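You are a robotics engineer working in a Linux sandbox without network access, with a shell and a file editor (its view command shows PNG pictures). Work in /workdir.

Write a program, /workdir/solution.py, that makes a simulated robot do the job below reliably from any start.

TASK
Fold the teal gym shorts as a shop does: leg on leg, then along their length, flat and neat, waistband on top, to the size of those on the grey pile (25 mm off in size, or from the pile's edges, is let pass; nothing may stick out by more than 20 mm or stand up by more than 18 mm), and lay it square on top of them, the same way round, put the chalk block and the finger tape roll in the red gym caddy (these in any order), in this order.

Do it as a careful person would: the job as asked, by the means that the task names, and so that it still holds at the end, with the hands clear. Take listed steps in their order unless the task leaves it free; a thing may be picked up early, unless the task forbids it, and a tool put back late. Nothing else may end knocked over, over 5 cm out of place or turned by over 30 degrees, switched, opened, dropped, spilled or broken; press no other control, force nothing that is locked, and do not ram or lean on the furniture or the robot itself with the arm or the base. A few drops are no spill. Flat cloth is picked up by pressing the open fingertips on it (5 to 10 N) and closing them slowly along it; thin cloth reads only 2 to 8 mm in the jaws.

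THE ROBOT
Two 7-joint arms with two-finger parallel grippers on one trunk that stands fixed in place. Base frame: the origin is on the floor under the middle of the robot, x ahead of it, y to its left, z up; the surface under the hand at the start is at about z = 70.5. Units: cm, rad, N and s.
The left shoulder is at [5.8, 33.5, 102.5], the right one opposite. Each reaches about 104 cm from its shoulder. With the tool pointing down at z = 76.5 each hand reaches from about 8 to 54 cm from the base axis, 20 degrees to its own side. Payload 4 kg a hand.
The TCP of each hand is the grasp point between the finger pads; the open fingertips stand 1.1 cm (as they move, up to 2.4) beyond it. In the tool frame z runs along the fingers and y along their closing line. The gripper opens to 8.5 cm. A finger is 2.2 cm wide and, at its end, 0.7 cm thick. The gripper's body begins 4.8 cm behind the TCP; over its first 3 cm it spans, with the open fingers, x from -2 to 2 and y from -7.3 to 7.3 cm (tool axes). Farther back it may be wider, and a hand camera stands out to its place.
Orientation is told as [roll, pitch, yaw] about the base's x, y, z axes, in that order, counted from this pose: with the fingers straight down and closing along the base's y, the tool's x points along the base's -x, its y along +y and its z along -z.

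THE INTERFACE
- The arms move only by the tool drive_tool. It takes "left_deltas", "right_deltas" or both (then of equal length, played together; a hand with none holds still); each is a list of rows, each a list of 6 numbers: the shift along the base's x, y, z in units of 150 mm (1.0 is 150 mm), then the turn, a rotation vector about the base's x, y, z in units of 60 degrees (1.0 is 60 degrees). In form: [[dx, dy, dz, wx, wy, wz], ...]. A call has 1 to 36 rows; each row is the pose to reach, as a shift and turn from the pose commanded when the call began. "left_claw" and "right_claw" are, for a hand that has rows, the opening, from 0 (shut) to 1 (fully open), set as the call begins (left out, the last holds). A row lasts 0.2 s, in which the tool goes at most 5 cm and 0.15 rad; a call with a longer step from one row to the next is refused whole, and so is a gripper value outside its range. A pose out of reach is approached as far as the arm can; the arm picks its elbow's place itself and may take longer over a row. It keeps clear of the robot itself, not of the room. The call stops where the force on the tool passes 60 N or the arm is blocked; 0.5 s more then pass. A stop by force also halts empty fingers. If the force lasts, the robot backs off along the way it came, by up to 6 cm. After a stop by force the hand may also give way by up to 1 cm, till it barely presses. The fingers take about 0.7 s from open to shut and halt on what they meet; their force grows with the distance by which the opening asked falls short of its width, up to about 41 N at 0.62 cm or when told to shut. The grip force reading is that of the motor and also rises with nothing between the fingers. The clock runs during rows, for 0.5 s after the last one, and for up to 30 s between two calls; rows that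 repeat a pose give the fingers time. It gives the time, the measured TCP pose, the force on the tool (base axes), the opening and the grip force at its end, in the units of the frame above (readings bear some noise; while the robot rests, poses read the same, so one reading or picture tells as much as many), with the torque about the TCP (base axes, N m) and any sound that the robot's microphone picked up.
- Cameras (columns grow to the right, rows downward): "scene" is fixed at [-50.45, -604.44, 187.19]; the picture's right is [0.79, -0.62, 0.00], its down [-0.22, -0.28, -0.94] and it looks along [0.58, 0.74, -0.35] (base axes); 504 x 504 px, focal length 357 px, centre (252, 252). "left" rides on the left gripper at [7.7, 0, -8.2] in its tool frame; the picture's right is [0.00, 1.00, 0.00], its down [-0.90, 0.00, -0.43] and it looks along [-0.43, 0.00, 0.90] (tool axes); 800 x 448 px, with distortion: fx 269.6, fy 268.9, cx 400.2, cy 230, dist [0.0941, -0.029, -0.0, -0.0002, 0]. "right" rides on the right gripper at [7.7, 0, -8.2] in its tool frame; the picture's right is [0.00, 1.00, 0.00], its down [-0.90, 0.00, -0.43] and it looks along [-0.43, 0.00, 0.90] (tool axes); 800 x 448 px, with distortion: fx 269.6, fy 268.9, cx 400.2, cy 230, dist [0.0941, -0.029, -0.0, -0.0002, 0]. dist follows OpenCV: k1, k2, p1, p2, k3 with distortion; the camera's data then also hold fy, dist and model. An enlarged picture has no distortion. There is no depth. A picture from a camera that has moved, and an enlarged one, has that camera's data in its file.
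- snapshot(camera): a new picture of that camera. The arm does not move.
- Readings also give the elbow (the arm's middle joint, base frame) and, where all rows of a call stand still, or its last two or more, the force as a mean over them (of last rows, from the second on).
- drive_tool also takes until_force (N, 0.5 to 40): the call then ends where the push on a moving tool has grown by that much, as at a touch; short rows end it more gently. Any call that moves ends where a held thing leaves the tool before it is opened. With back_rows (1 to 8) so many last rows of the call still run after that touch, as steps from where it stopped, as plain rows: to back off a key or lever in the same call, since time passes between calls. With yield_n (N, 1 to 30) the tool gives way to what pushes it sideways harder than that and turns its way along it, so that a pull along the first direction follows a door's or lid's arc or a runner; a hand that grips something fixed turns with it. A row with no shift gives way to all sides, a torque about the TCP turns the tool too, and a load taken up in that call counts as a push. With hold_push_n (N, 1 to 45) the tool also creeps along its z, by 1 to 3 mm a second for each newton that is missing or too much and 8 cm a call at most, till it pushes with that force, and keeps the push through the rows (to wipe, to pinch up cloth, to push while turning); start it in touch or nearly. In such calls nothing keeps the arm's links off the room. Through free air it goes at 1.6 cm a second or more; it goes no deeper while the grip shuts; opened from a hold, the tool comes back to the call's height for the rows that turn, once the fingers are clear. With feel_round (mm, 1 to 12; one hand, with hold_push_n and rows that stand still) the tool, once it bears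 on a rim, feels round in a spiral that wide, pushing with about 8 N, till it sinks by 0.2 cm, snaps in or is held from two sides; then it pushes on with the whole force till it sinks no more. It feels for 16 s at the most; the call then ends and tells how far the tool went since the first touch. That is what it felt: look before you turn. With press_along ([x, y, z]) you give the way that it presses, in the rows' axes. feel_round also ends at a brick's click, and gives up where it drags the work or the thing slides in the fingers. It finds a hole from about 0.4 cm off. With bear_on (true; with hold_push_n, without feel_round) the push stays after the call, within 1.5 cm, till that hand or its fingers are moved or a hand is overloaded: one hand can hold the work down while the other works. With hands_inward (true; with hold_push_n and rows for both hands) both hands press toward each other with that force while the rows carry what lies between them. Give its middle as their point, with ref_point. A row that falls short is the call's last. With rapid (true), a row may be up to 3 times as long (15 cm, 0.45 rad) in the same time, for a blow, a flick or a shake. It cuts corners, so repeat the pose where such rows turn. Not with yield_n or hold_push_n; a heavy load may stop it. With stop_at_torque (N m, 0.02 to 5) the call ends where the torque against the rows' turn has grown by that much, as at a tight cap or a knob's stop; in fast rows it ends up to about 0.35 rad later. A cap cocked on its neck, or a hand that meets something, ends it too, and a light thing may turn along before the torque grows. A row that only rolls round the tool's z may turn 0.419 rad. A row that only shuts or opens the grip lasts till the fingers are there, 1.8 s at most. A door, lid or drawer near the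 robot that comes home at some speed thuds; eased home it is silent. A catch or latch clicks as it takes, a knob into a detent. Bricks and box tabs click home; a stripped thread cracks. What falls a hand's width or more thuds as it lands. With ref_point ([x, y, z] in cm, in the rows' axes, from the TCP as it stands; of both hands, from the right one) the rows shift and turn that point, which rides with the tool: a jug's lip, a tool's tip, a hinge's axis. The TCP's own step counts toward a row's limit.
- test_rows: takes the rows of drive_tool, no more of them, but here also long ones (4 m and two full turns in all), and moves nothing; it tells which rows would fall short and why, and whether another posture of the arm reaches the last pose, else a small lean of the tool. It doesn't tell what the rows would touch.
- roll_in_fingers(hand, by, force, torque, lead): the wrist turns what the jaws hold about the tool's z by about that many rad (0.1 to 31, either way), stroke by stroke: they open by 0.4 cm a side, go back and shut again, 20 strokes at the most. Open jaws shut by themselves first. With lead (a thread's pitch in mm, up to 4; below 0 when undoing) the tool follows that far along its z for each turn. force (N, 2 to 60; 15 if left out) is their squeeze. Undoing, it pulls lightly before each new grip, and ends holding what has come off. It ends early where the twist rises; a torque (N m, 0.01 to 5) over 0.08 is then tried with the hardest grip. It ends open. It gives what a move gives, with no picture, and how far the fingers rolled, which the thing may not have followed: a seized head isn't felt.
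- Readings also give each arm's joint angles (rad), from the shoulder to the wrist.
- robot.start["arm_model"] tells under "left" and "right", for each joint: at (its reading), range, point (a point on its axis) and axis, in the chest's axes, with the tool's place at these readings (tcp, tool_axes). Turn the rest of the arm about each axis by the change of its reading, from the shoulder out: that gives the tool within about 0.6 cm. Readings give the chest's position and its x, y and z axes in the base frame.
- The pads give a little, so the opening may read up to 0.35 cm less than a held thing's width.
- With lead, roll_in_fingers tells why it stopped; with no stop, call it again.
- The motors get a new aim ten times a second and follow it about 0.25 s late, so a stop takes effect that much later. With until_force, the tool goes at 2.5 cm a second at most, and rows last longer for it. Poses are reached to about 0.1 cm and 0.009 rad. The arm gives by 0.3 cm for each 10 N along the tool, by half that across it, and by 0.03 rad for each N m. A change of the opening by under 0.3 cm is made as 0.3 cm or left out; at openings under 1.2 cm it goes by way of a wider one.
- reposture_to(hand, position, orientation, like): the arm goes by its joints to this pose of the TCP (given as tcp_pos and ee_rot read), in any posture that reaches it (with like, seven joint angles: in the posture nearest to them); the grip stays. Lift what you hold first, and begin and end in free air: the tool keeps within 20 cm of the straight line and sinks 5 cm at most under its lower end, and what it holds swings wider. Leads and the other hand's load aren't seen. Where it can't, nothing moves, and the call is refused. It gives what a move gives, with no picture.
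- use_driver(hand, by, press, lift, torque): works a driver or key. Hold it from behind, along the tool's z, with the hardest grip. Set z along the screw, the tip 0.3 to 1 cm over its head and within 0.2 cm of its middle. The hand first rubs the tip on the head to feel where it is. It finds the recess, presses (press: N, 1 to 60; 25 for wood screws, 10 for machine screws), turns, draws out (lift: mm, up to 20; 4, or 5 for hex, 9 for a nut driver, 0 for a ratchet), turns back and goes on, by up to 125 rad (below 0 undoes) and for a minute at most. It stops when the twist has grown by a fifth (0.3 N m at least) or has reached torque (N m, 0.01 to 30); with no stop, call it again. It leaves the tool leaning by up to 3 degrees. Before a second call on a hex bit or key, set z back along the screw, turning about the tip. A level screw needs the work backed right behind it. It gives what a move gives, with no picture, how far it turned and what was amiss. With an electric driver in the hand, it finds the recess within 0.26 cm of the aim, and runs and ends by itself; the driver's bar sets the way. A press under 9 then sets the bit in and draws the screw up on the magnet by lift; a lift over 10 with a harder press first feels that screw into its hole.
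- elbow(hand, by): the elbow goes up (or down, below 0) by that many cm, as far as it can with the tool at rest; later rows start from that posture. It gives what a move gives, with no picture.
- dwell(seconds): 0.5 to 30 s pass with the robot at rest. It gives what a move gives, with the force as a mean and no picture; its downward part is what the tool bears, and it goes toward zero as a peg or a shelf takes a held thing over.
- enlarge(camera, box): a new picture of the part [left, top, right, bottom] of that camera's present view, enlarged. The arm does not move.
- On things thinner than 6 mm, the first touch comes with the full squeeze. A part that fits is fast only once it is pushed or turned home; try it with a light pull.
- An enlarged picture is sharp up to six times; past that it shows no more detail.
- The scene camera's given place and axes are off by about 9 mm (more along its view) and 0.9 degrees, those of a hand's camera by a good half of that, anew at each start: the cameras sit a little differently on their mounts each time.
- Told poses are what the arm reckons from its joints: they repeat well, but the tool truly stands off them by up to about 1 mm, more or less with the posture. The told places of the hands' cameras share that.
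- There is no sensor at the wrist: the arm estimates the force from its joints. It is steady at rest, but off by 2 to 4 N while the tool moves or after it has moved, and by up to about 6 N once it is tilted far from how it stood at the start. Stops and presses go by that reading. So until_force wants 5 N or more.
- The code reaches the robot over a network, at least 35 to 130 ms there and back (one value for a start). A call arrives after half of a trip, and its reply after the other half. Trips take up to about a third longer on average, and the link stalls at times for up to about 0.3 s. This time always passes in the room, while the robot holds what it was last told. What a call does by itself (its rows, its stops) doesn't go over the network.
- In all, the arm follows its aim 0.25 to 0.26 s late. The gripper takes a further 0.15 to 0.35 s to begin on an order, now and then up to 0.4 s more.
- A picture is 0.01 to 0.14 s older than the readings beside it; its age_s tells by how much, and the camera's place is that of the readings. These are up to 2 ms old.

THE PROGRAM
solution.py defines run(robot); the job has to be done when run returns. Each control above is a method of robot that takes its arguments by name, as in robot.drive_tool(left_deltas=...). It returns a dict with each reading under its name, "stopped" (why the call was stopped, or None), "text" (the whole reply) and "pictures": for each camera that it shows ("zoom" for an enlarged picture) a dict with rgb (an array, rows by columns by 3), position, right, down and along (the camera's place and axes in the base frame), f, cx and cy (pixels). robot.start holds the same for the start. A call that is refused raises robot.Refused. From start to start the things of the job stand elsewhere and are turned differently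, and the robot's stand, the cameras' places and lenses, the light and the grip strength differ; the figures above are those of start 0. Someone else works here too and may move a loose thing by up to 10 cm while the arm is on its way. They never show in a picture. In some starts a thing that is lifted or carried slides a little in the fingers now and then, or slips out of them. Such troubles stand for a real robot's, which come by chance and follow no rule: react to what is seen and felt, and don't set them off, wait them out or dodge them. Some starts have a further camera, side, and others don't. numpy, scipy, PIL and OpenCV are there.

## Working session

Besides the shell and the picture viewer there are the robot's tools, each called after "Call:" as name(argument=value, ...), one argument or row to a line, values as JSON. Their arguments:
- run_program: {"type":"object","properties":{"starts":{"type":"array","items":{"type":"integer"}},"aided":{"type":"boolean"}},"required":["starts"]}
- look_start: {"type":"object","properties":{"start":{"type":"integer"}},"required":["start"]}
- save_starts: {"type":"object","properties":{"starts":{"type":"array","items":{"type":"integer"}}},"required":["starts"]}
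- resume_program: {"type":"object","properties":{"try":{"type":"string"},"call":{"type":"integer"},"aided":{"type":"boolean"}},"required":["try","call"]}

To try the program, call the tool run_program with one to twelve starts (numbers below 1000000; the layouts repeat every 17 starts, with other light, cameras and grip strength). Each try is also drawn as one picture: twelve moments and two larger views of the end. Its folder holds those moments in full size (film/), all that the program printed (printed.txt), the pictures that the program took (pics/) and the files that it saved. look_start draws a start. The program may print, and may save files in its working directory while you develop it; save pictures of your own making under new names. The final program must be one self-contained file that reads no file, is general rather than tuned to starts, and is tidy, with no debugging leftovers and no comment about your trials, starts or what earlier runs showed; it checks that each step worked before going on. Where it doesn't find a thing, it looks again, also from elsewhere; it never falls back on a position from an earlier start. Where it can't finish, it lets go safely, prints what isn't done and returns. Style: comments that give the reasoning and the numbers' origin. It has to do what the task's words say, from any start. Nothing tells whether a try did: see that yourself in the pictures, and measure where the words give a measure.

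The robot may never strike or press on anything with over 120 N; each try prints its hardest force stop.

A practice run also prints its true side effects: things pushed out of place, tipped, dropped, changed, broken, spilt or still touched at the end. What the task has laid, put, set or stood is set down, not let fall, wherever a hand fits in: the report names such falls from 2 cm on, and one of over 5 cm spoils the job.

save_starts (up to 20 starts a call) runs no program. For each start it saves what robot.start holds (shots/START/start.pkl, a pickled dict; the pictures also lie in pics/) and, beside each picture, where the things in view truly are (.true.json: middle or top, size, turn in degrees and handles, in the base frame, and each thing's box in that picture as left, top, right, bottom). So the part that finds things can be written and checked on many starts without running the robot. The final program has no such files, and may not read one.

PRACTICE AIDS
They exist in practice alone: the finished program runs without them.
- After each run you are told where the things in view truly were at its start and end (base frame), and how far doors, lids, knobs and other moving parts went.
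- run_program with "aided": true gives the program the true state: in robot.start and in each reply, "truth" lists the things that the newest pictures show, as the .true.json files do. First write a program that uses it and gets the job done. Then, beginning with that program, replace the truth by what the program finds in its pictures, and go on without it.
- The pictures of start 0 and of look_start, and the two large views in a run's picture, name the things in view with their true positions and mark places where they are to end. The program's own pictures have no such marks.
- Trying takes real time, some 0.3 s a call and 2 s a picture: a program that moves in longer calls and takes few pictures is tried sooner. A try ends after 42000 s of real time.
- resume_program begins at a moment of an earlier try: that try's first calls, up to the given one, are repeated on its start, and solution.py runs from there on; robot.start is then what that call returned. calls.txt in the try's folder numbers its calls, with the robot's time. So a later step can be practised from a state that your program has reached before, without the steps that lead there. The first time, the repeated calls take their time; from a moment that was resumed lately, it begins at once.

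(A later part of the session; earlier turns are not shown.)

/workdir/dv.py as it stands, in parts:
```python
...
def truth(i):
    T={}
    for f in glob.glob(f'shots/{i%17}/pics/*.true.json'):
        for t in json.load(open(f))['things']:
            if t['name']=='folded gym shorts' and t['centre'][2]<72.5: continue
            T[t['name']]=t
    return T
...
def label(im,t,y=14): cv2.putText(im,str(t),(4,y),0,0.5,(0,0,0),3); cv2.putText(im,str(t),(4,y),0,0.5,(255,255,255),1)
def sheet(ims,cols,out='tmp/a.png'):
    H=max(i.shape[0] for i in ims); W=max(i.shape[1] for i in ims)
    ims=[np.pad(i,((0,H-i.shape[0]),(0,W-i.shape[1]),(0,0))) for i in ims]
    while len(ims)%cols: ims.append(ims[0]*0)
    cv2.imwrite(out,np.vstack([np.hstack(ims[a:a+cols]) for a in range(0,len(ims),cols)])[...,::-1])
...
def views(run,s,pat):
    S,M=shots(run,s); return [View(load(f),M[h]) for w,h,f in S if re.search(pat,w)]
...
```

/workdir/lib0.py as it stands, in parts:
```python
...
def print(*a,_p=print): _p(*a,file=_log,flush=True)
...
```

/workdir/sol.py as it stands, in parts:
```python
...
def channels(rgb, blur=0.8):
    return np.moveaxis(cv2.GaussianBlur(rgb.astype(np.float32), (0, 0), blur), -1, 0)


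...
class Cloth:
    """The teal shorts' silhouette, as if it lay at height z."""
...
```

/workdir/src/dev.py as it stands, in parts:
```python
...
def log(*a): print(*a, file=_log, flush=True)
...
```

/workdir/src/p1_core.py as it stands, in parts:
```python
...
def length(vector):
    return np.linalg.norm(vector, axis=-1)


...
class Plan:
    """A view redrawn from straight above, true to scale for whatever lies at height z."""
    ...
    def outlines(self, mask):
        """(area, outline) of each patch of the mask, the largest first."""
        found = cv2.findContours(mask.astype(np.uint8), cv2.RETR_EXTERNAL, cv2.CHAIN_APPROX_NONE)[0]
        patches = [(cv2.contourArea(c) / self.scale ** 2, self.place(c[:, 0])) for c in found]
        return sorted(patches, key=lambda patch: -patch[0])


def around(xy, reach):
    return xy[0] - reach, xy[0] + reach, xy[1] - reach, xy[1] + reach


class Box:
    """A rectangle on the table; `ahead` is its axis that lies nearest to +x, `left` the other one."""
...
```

View /workdir/tmp/a.png

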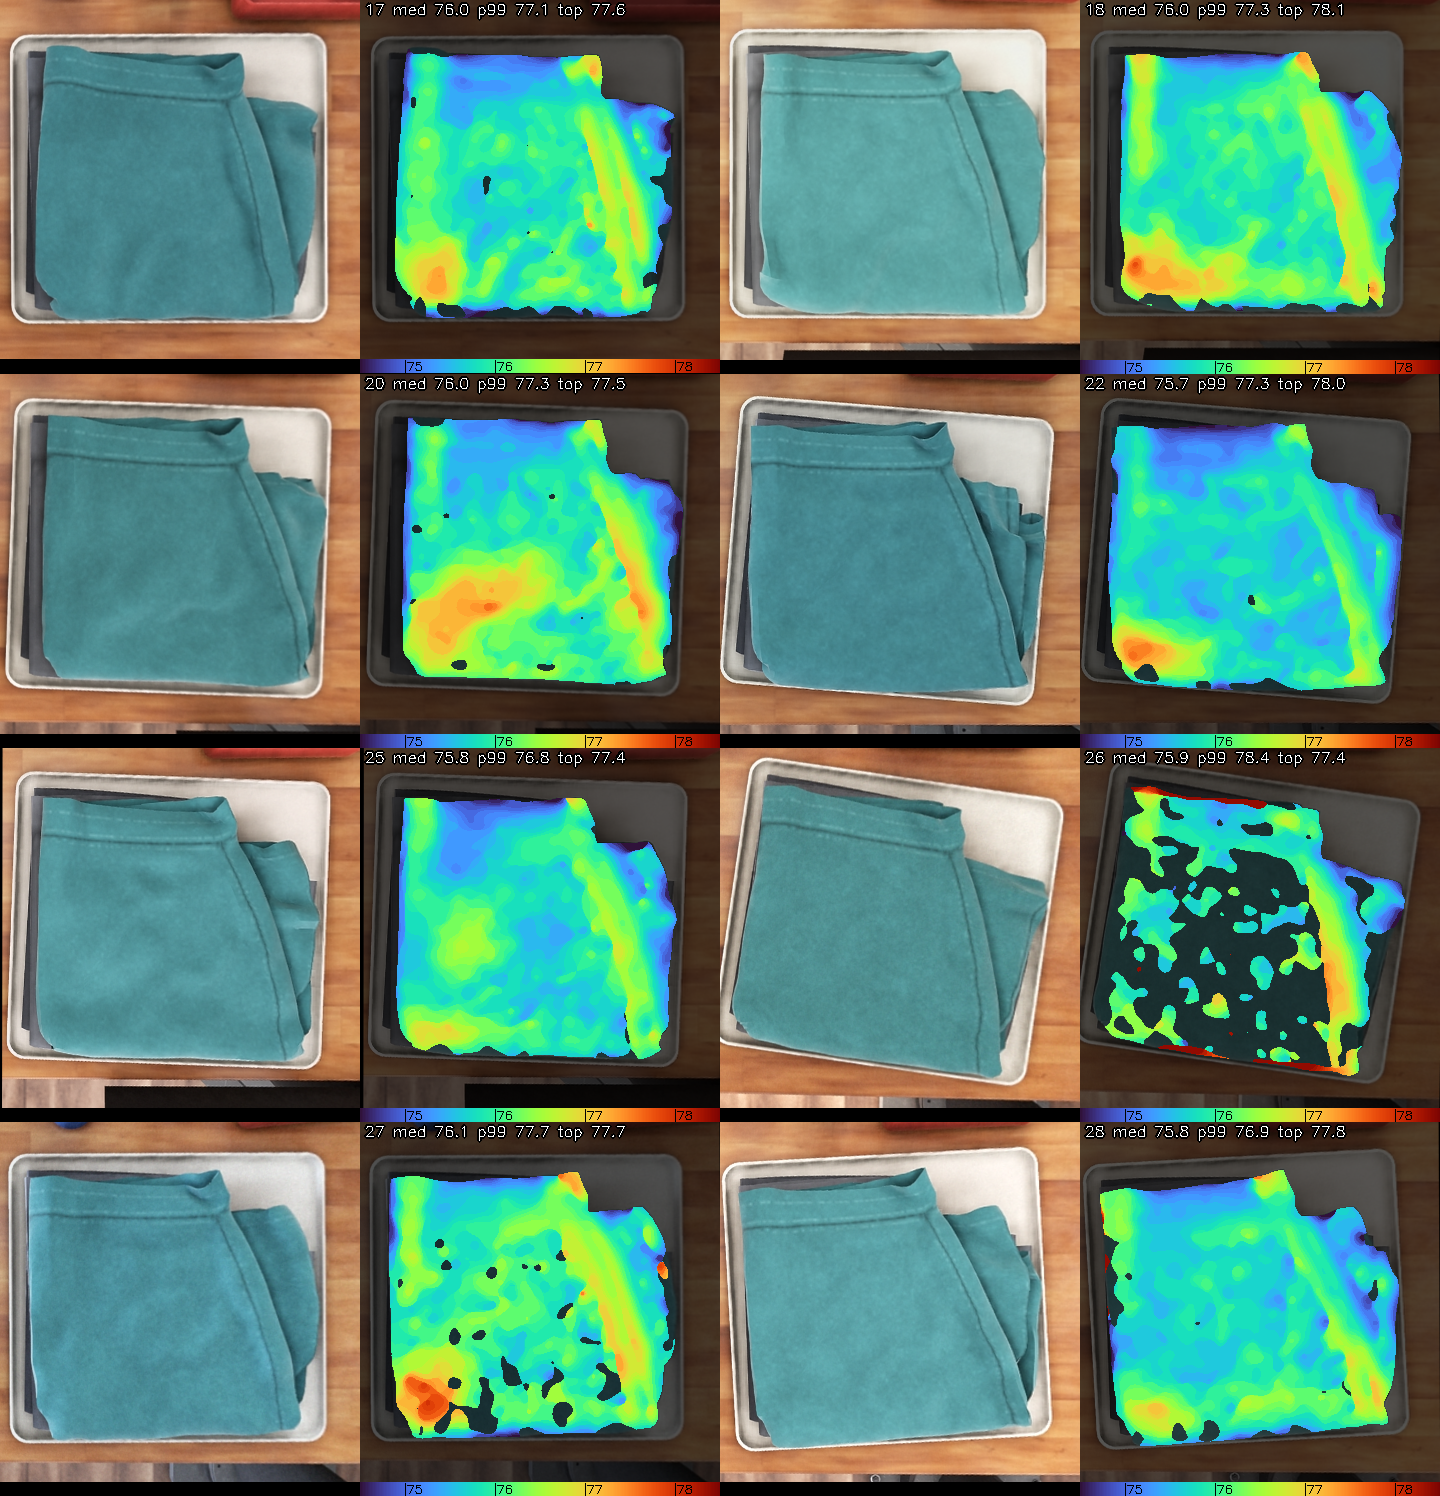

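```bash
cd /workdir; f(){ grep -h "stow\|put:\|pick:\|>> find_[ct]\|closing\|release" runs/018_start$1/log.txt | sed 's/q\[[^]]*\]//g; s/np.float64//g; s/<dev_main:[0-9]*//; s/STOP stopped/STOP/' | grep -v "^[0-9]* snaps" | tail -n +3 | cut -c1-125; }; f 19 | head -14; echo; f 17 | head -42; echo; f 28 | grep -A14 "find_tape" | sed -n 16,34p
```

```text
194 drive stow:1001 t=265 L[ 62.4 36.1 103.9] w8.52 g0 F[ 0 -1 2]  R[ 54.4 -1.6 106. ] w8.52 g0 F[-1 0 0] 
  >> find_caddy Box([66.33 22.26] [11.76 18.2 ] 1.4)
  >> find_chalk Box([68.48 36.6 ] [4.81 4.78] 18.4)
  >> find_tape Box([67.23 45.4 ] [4.7 5.3] 0.0)
198 drive search:599<stow:1009 t=267 L[68.4 44.3 89.9] w8.52 g0 F[0 0 1] 
  >> find_chalk Box([68.52 36.78] [4.93 4.9 ] 18.4)
  >> closing_line ((0.9702055030995103), (0.32175053946722293), (4.933155113955664))
200 drive pick:962<stow:1016 t=269 L[68.5 36.7 80. ] w7.53 g0 F[ 1 -1 1] 
  >> find_chalk None
202 drive release_thing:1031<stow:1022 t=271 L[68.5 36.7 87.9] w7.53 g0 F[2 0 1] 
203 drive stow:1001 t=273 L[ 62.3 36. 104. ] w8.52 g0 F[1 0 0]  R[ 54.4 -1.7 106. ] w8.52 g0 F[0 1 0] 
  >> find_caddy Box([66.33 22.18] [11.78 18.17] 1.2)
  >> find_chalk Box([68.46 36.62] [5.02 4.94] 17.8)
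  >> find_tape Box([67.21 45.42] [4.7 5.3] 0.0)

195 drive stow:1001 t=262 L[ 68.7 29.8 104. ] w8.53 g0 F[-1 -1 0]  R[ 60.8 -7.9 106. ] w8.53 g0 F[-2 -2 0] 
  >> find_caddy Box([72.8 16.2] [11.8 18.2] 0.0)
  >> find_chalk Box([73.59 31.97] [5.08 5.16] 8.1)
  >> find_tape Box([72.99 42.97] [4.8 5.7] 0.0)
199 drive search:599<stow:1009 t=264 L[73.6 39.7 89.9] w8.53 g0 F[-1 0 0] 
  >> find_chalk Box([73.59 32.04] [4.95 4.94] 8.1)
  >> closing_line ((0.9858099120532444), (0.14190087946755578), (4.9497455872803755))
201 drive pick:962<stow:1016 t=266 L[73.6 32. 79.9] w7.51 g0 F[-2 0 -1] 
  >> find_chalk Box([79.75 31.96] [4.3  5.56] 7.8)
203 drive release_thing:1031<stow:1022 t=267 L[73.6 32. 87.9] w7.51 g0 F[0 1 0] 
204 drive stow:1001 t=270 L[ 68.8 29.9 104. ] w8.53 g0 F[ 0 1 -1]  R[ 60.8 -7.8 106.1] w8.53 g0 F[ 0 -1 0] 
  >> find_caddy Box([72.9 16.3] [12.2 18.6] 0.0)
  >> find_chalk Box([83.08 32.17] [5.18 5.34] 6.6)
  >> find_tape Box([72.98 42.97] [4.8 5.7] 0.0)
208 drive search:599<stow:1009 t=272 L[83.1 39.9 90. ] w8.53 g0 F[ 0 -2 -1] 
  >> find_chalk Box([83.14 32.21] [4.89 4.87] 6.3)
  >> closing_line ((0.9889341612031302), (0.11065838796869791), (4.892118027368255))
210 drive pick:962<stow:1016 t=274 L[82.5 32.2 79.8] w7.51 g0 F[-1 -1 0] 
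  >> find_chalk Box([83.13 32.11] [4.8  4.88] 6.3)
212 drive pick:966<stow:1016 t=278 L[82.5 32.2 73.3] w7.51 g0 F[0 0 0] 
213 drive pick:967<stow:1016 t=280 L[82.5 32.2 73.4] w5.51 g34 F[1 0 2] 
214 drive pick:970<stow:1016 t=281 L[82.5 32.3 79.6] w5.51 g35 F[-1 0 -1] 
  >> find_caddy Box([72.8 16.2] [12.  18.4] 0.0)
216 drive put:985<stow:1017 t=284 L[72.3 12.4 79.8] w5.51 g35 F[0 0 0] 
  >> find_caddy None
218 drive put:985<stow:1017 t=284 L[72.2 12.2 79.6] w5.51 g35 F[0 0 0] 
  >> find_caddy None
220 drive put:985<stow:1017 t=285 L[72.2 12.4 79.6] w5.51 g34 F[ 0 -1 0] 
221 drive put:986<stow:1017 t=289 L[72.3 12.4 74.4] w5.51 g35 F[-1 2 0]  STOP in row 14 (left hand): the force on the tool ch
222 drive put:989<stow:1017 t=290 L[72.3 12.4 74.4] w6.56 g0 F[-1 0 1] 
223 drive put:990<stow:1017 t=291 L[72.3 12.4 83.4] w6.56 g0 F[-1 1 -1] 
224 drive stow:1001 t=294 L[ 68.7 29.9 104.1] w8.53 g0 F[-1 0 0]  R[ 60.8 -7.8 105.9] w8.53 g0 F[ 0 -1 1] 
  >> find_caddy Box([72.1 15.9] [11.8 18. ] 0.0)
226 drive search:599<stow:1004 t=295 L[ 68.2 29.5 103.9] w8.53 g0 F[-1 -1 0] 
  >> find_chalk Box([72.4 13.5] [5. 3.] 0.0)
228 drive stow:1001 t=296 L[ 68.1 29.6 104.1] w8.53 g0 F[-1 -1 0]  R[ 60.1 -8.1 106.1] w8.53 g0 F[ 0 -2 0] 
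  >> find_caddy Box([72.2  16.07] [12.09 18.42] -2.0)
  >> find_tape Box([73.   42.97] [4.8 5.7] 0.0)
  >> find_chalk None
232 drive search:599<stow:1009 t=299 L[73. 50.7 90. ] w8.53 g0 F[-1 -1 0] 
  >> find_tape Box([73.05 43.22] [4.81 4.81] 45.0)
  >> closing_line ((1.0), (-0.03446849504056848), (4.9074218740468325))

--
  >> find_tape Box([71.77 44.81] [4.8 5.4] 0.0)
  >> find_chalk None
225 drive search:599<stow:1009 t=300 L[71.8 52.5 90. ] w8.47 g0 F[1 0 1] 
  >> find_tape Box([71.72 45.06] [4.7 4.7] 0.0)
  >> closing_line ((1.0), (0.03997884165205151), (4.740214001986075))
227 drive pick:962<stow:1016 t=302 L[71.8 45. 79.8] w7.39 g0 F[-1 1 -1] 
  >> find_tape Box([71.77 44.86] [4.7 5.4] 0.0)
229 drive pick:966<stow:1016 t=305 L[71.8 45. 73.4] w7.39 g0 F[-2 0 2] 
230 drive pick:967<stow:1016 t=307 L[71.7 45. 73.4] w0.00 g31 F[-2 0 2] 
231 drive release_thing:1031<stow:1022 t=308 L[71.7 45.1 81.4] w0.00 g31 F[ 1 0 -1] 
232 drive stow:1001 t=311 L[ 68.4 36.5 104. ] w8.52 g0 F[2 0 0]  R[ 60.4 -1.2 106. ] w8.52 g0 F[-1 -1 0] 
  >> find_caddy Box([72.58 22.9 ] [12.17 18.28] 2.6)
  >> find_tape Box([67.43 37.4 ] [4.7 5. ] 0.0)
  >> find_chalk None
236 drive search:599<stow:1009 t=313 L[67.5 45.1 90. ] w8.52 g0 F[0 0 0] 
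  >> find_tape Box([67.43 37.6 ] [4.7 4.8] 0.0)
  >> closing_line ((0.8423833760781191), (1.09262099683191), (4.793774580656688))
238 drive pick:962<stow:1016 t=315 L[67.5 37.6 79.8] w7.44 g0 F[1 0 1] 
```

```bash
cd /workdir; cat > t18.py <<'E'
from dv import *
ims=[]
for s,ks in ((19,(0,)),(17,(0,1)),(28,(1,2)),(21,(0,))):
    V=views('018',s,'snaps pick')
    for k in ks:
        v=V[k]; im=cv2.resize(v.rgb[:,150:650],None,fx=0.9,fy=0.9); label(im,(s,k)); ims.append(im)
sheet(ims,3)
E
python3 t18.py
```

```text
(no output)
```

View /workdir/tmp/a.png

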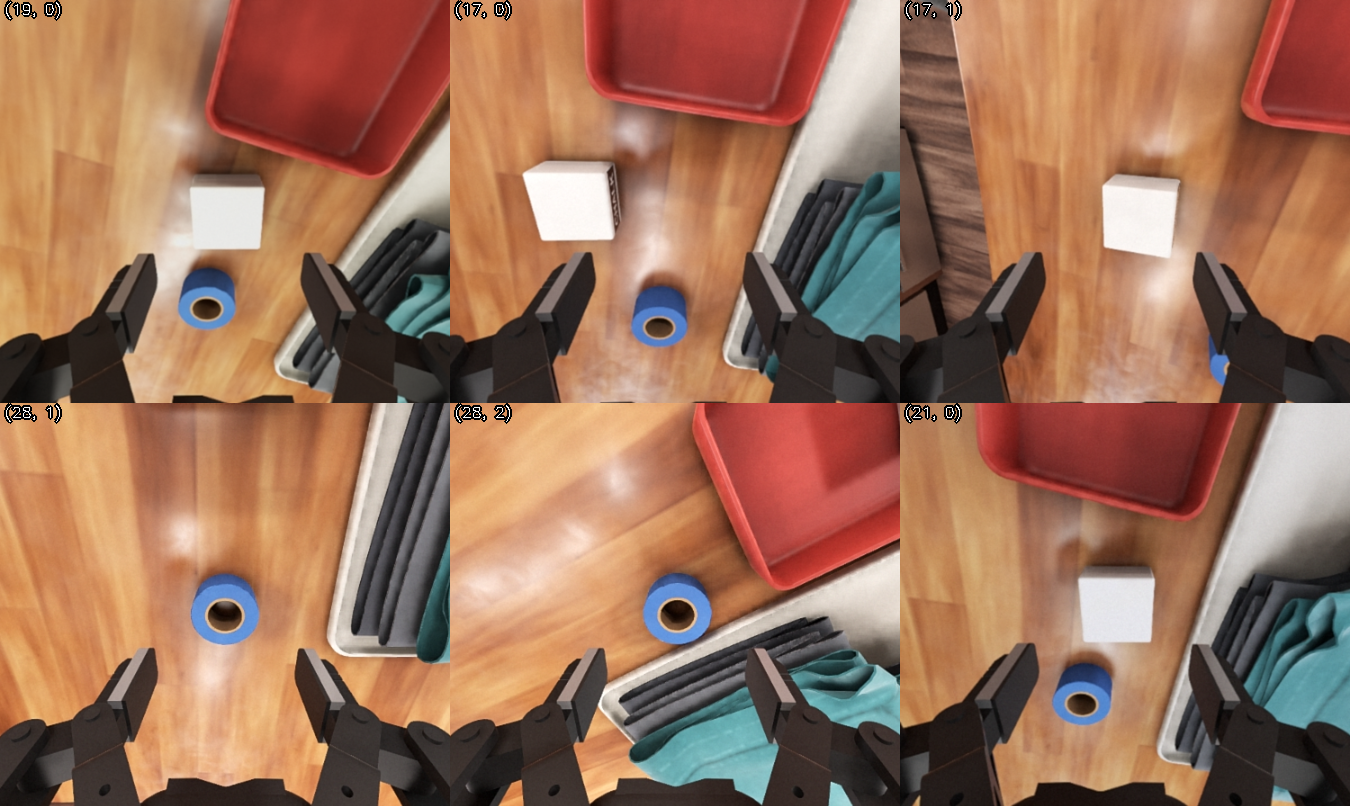

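```bash
cd /workdir; cat > t19.py <<'E'
from dv import *
for s in (19,21,18):
    v=views('018',s,'snaps pick')[0]; c=np.array(truth(s)['chalk block']['centre'][:2])
    plan=Plan(v,73.5,around(c,8),10); w=channels(plan.rgb).min(0); out=[]
    for limit in range(110,252,5):
        O=[(p,Box(o)) for p,o in plan.outlines(ndimage.binary_opening(w>limit,iterations=3))]; O=[(p,b) for p,b in O if length(b.centre-c)<3]
        if O: p,b=O[0]; out.append('%d:%.1fx%.1f/%.2f'%(limit,*b.size,p/b.size.prod()))
    print(s,' '.join(out))
print(truth(2)['chalk block'],truth(2)['finger tape roll'])
E
python3 t19.py
```

```text
19 125:8.1x11.5/0.60 130:7.7x11.5/0.60 135:7.3x11.5/0.60 140:7.0x11.5/0.58 145:6.9x11.5/0.56 150:6.7x11.4/0.55 155:6.6x11.3/0.55 160:6.5x11.3/0.54 165:6.3x11.2/0.53 170:6.3x11.1/0.52 175:6.2x11.1/0.51 180:6.1x10.7/0.51 185:6.1x10.5/0.51 190:6.0x10.3/0.50 195:5.9x10.2/0.49 200:5.9x10.0/0.48 205:9.7x5.7/0.48 210:6.8x6.4/0.54 215:6.1x4.6/0.75 220:6.0x4.6/0.75 225:4.6x4.5/0.92 230:4.3x4.2/0.67
21 110:7.1x10.9/0.62 115:6.9x10.8/0.59 120:6.7x10.7/0.57 125:6.5x10.0/0.58 130:6.3x8.6/0.64 135:6.0x8.3/0.65 140:5.7x8.1/0.67 145:5.6x7.7/0.69 150:5.5x7.4/0.71 155:5.6x6.9/0.72 160:5.3x6.5/0.76 165:5.1x6.2/0.80 170:5.0x6.1/0.81 175:5.0x5.9/0.82 180:4.9x5.8/0.83 185:4.9x5.7/0.84 190:4.9x5.5/0.85 195:4.9x5.4/0.87 200:4.8x5.2/0.89 205:4.8x5.0/0.92 210:4.8x4.9/0.93 215:4.7x4.8/0.93 220:4.7x4.7/0.93 225:4.6x4.6/0.93
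18 125:6.8x11.7/0.55 130:6.7x11.7/0.52 135:6.7x11.3/0.50 140:6.8x10.8/0.47 145:7.1x7.8/0.57 150:6.9x7.1/0.61 155:6.6x6.6/0.65 160:6.5x6.4/0.67 165:6.2x6.1/0.70 170:6.0x5.9/0.72 175:5.8x5.8/0.74 180:5.7x5.6/0.76 185:5.4x5.4/0.80 190:5.2x5.2/0.85 195:4.9x5.0/0.93 200:4.9x4.9/0.93 205:4.8x4.9/0.93 210:4.8x4.8/0.94 215:4.7x4.8/0.95 220:4.7x4.7/0.95 225:4.7x4.7/0.94 230:4.6x4.6/0.95 235:1.2x2.8/0.63
{'name': 'chalk block', 'centre': [68.6, 36.6, 72.0], 'size': [5.0, 5.0, 3.0], 'yaw': -72.0, 'tilt': 0, 'foot_top_z': [70.5, 73.5], 'box': [510, 274, 548, 306]} {'name': 'finger tape roll', 'centre': [67.3, 45.8, 71.7], 'size': [5.0, 5.0, 2.5], 'yaw': -69.0, 'tilt': 0, 'foot_top_z': [70.5, 73.0], 'box': [563, 272, 601, 303]}
```

```bash
cd /workdir; cat > t20.py <<'E'
from dv import *
import time,sys
from multiprocessing import Pool
def relief(V,area,s1,s2,win,scale=8,er=1.0):
    levels=np.arange(74.1,80.2,0.2); fits=[]
    for z in levels:
        G=[]
        for v in V:
            g=np.log(Plan(v,z,area,scale).rgb.astype(np.float32).sum(-1)+30); g=cv2.GaussianBlur(g,(0,0),s1)-cv2.GaussianBlur(g,(0,0),s2)
            G.append(g/np.sqrt(cv2.GaussianBlur(g*g,(0,0),s2)+1e-7))
        fits.append(cv2.GaussianBlur(np.mean([a*b for a,b in itertools.combinations(G,2)],0),(0,0),win))
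    fits=np.array(fits); c=Cloth(V[0],75.5,area,scale); m=ndimage.binary_erosion(c.mask,iterations=int(er*scale))
    Z=ndimage.median_filter(levels[fits.argmax(0)],scale+1)
    return Z,m,fits.max(0),c
def job(a):
    s,k=a; V=views('018',s,'enlar dev_stereo:.*<dev_main')[1+3*k:4+3*k]; area=around(truth(s)['folded gym shorts']['centre'],18)
    top=float([l.split()[-1] for l in open(f'runs/018_start{s}/log.txt') if l.startswith('PACKET')][1+k]); out=[]
    for p in P:
        Z,m,C,c=relief(V,area,*p); out.append([np.median(Z[m]),Z[m].max(),np.percentile(Z[m],99.5),np.median(C[m])])
    return top,out
P=[(0.8,3,5),(1.2,4,7),(1.6,5,8),(1.2,4,10),(2,6,10)]
if __name__=='__main__':
    A=[(s,k) for s in range(17,29) if s!=24 for k in (0,2)]
    R=Pool(4).map(job,A)
    for a,(top,o) in zip(A,R):
        if a[1]==2: print(a,top,' | '.join('%.1f %.1f %.1f c%.2f'%tuple(x) for x in o))
    T=np.array([r[0] for r in R]); O=np.array([r[1] for r in R])
    for i,p in enumerate(P): print(p,'max err %.2f sd %.2f  p995 err %.2f sd %.2f'%((O[:,i,1]-T).mean(),(O[:,i,1]-T).std(),(O[:,i,2]-T).mean(),(O[:,i,2]-T).std()))
E
nproc; time python3 t20.py; python3 -c "
from dv import *
v=views('018',26,'enlar dev_stereo:.*<dev_main')[-1]; print(v.rgb.shape,v.focal)"
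```

```text
2
(17, 2) 77.6 75.9 77.3 77.1 c0.57 | 75.9 77.1 76.9 c0.59 | 75.9 76.9 76.9 c0.60 | 75.9 76.9 76.9 c0.58 | 75.9 76.9 76.9 c0.62
(18, 2) 78.1 76.1 80.1 80.1 c0.64 | 76.1 80.1 79.9 c0.62 | 75.9 80.1 79.7 c0.62 | 75.9 79.9 77.1 c0.62 | 75.9 77.5 77.3 c0.62
(19, 2) 77.5 75.5 76.7 76.5 c0.63 | 75.5 76.5 76.5 c0.63 | 75.5 76.9 76.5 c0.63 | 75.5 76.3 76.3 c0.62 | 75.5 77.5 76.9 c0.63
(20, 2) 77.5 76.1 77.5 77.3 c0.57 | 76.1 77.5 77.3 c0.59 | 76.1 77.7 77.3 c0.61 | 76.1 77.3 77.3 c0.58 | 76.1 77.7 77.5 c0.63
(21, 2) 77.2 75.9 77.1 77.1 c0.58 | 75.9 77.1 77.1 c0.62 | 75.9 77.1 77.1 c0.65 | 75.9 77.1 76.9 c0.61 | 75.9 77.1 76.9 c0.68
(22, 2) 78.0 75.7 77.5 77.5 c0.60 | 75.7 77.5 77.3 c0.56 | 75.7 77.5 77.5 c0.56 | 75.7 77.3 77.3 c0.56 | 75.7 77.5 77.5 c0.57
(23, 2) 77.3 75.9 79.7 77.1 c0.57 | 75.9 78.1 77.3 c0.58 | 75.9 79.7 77.9 c0.60 | 75.9 77.1 76.9 c0.57 | 75.9 78.5 77.9 c0.63
(25, 2) 77.4 75.9 76.9 76.7 c0.61 | 75.9 76.7 76.7 c0.65 | 75.9 77.7 76.7 c0.68 | 75.9 76.5 76.5 c0.64 | 75.9 76.9 76.7 c0.68
(26, 2) 77.4 76.1 80.1 80.1 c0.24 | 75.9 80.1 80.1 c0.32 | 75.9 80.1 80.1 c0.39 | 75.9 80.1 80.1 c0.31 | 75.9 79.9 77.5 c0.44
(27, 2) 77.7 76.1 80.1 77.7 c0.44 | 76.1 77.7 77.5 c0.49 | 76.1 77.5 77.5 c0.54 | 76.1 77.5 77.5 c0.48 | 76.1 77.5 77.5 c0.59
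(28, 2) 77.8 75.9 77.1 76.9 c0.57 | 75.9 78.7 76.9 c0.58 | 75.9 78.7 76.9 c0.60 | 75.9 78.5 76.7 c0.58 | 75.9 78.5 77.5 c0.62
(0.8, 3, 5) max err 0.45 sd 1.20  p995 err -0.10 sd 0.95
(1.2, 4, 7) max err 0.26 sd 1.06  p995 err -0.30 sd 0.89
(1.6, 5, 8) max err 0.40 sd 1.07  p995 err -0.23 sd 0.87
(1.2, 4, 10) max err -0.24 sd 0.98  p995 err -0.57 sd 0.81
(2, 6, 10) max err 0.16 sd 0.88  p995 err -0.41 sd 0.39
(448, 800, 3) [555. 555.]
real	0m51.914s
user	1m41.791s
sys	0m1.204s
```

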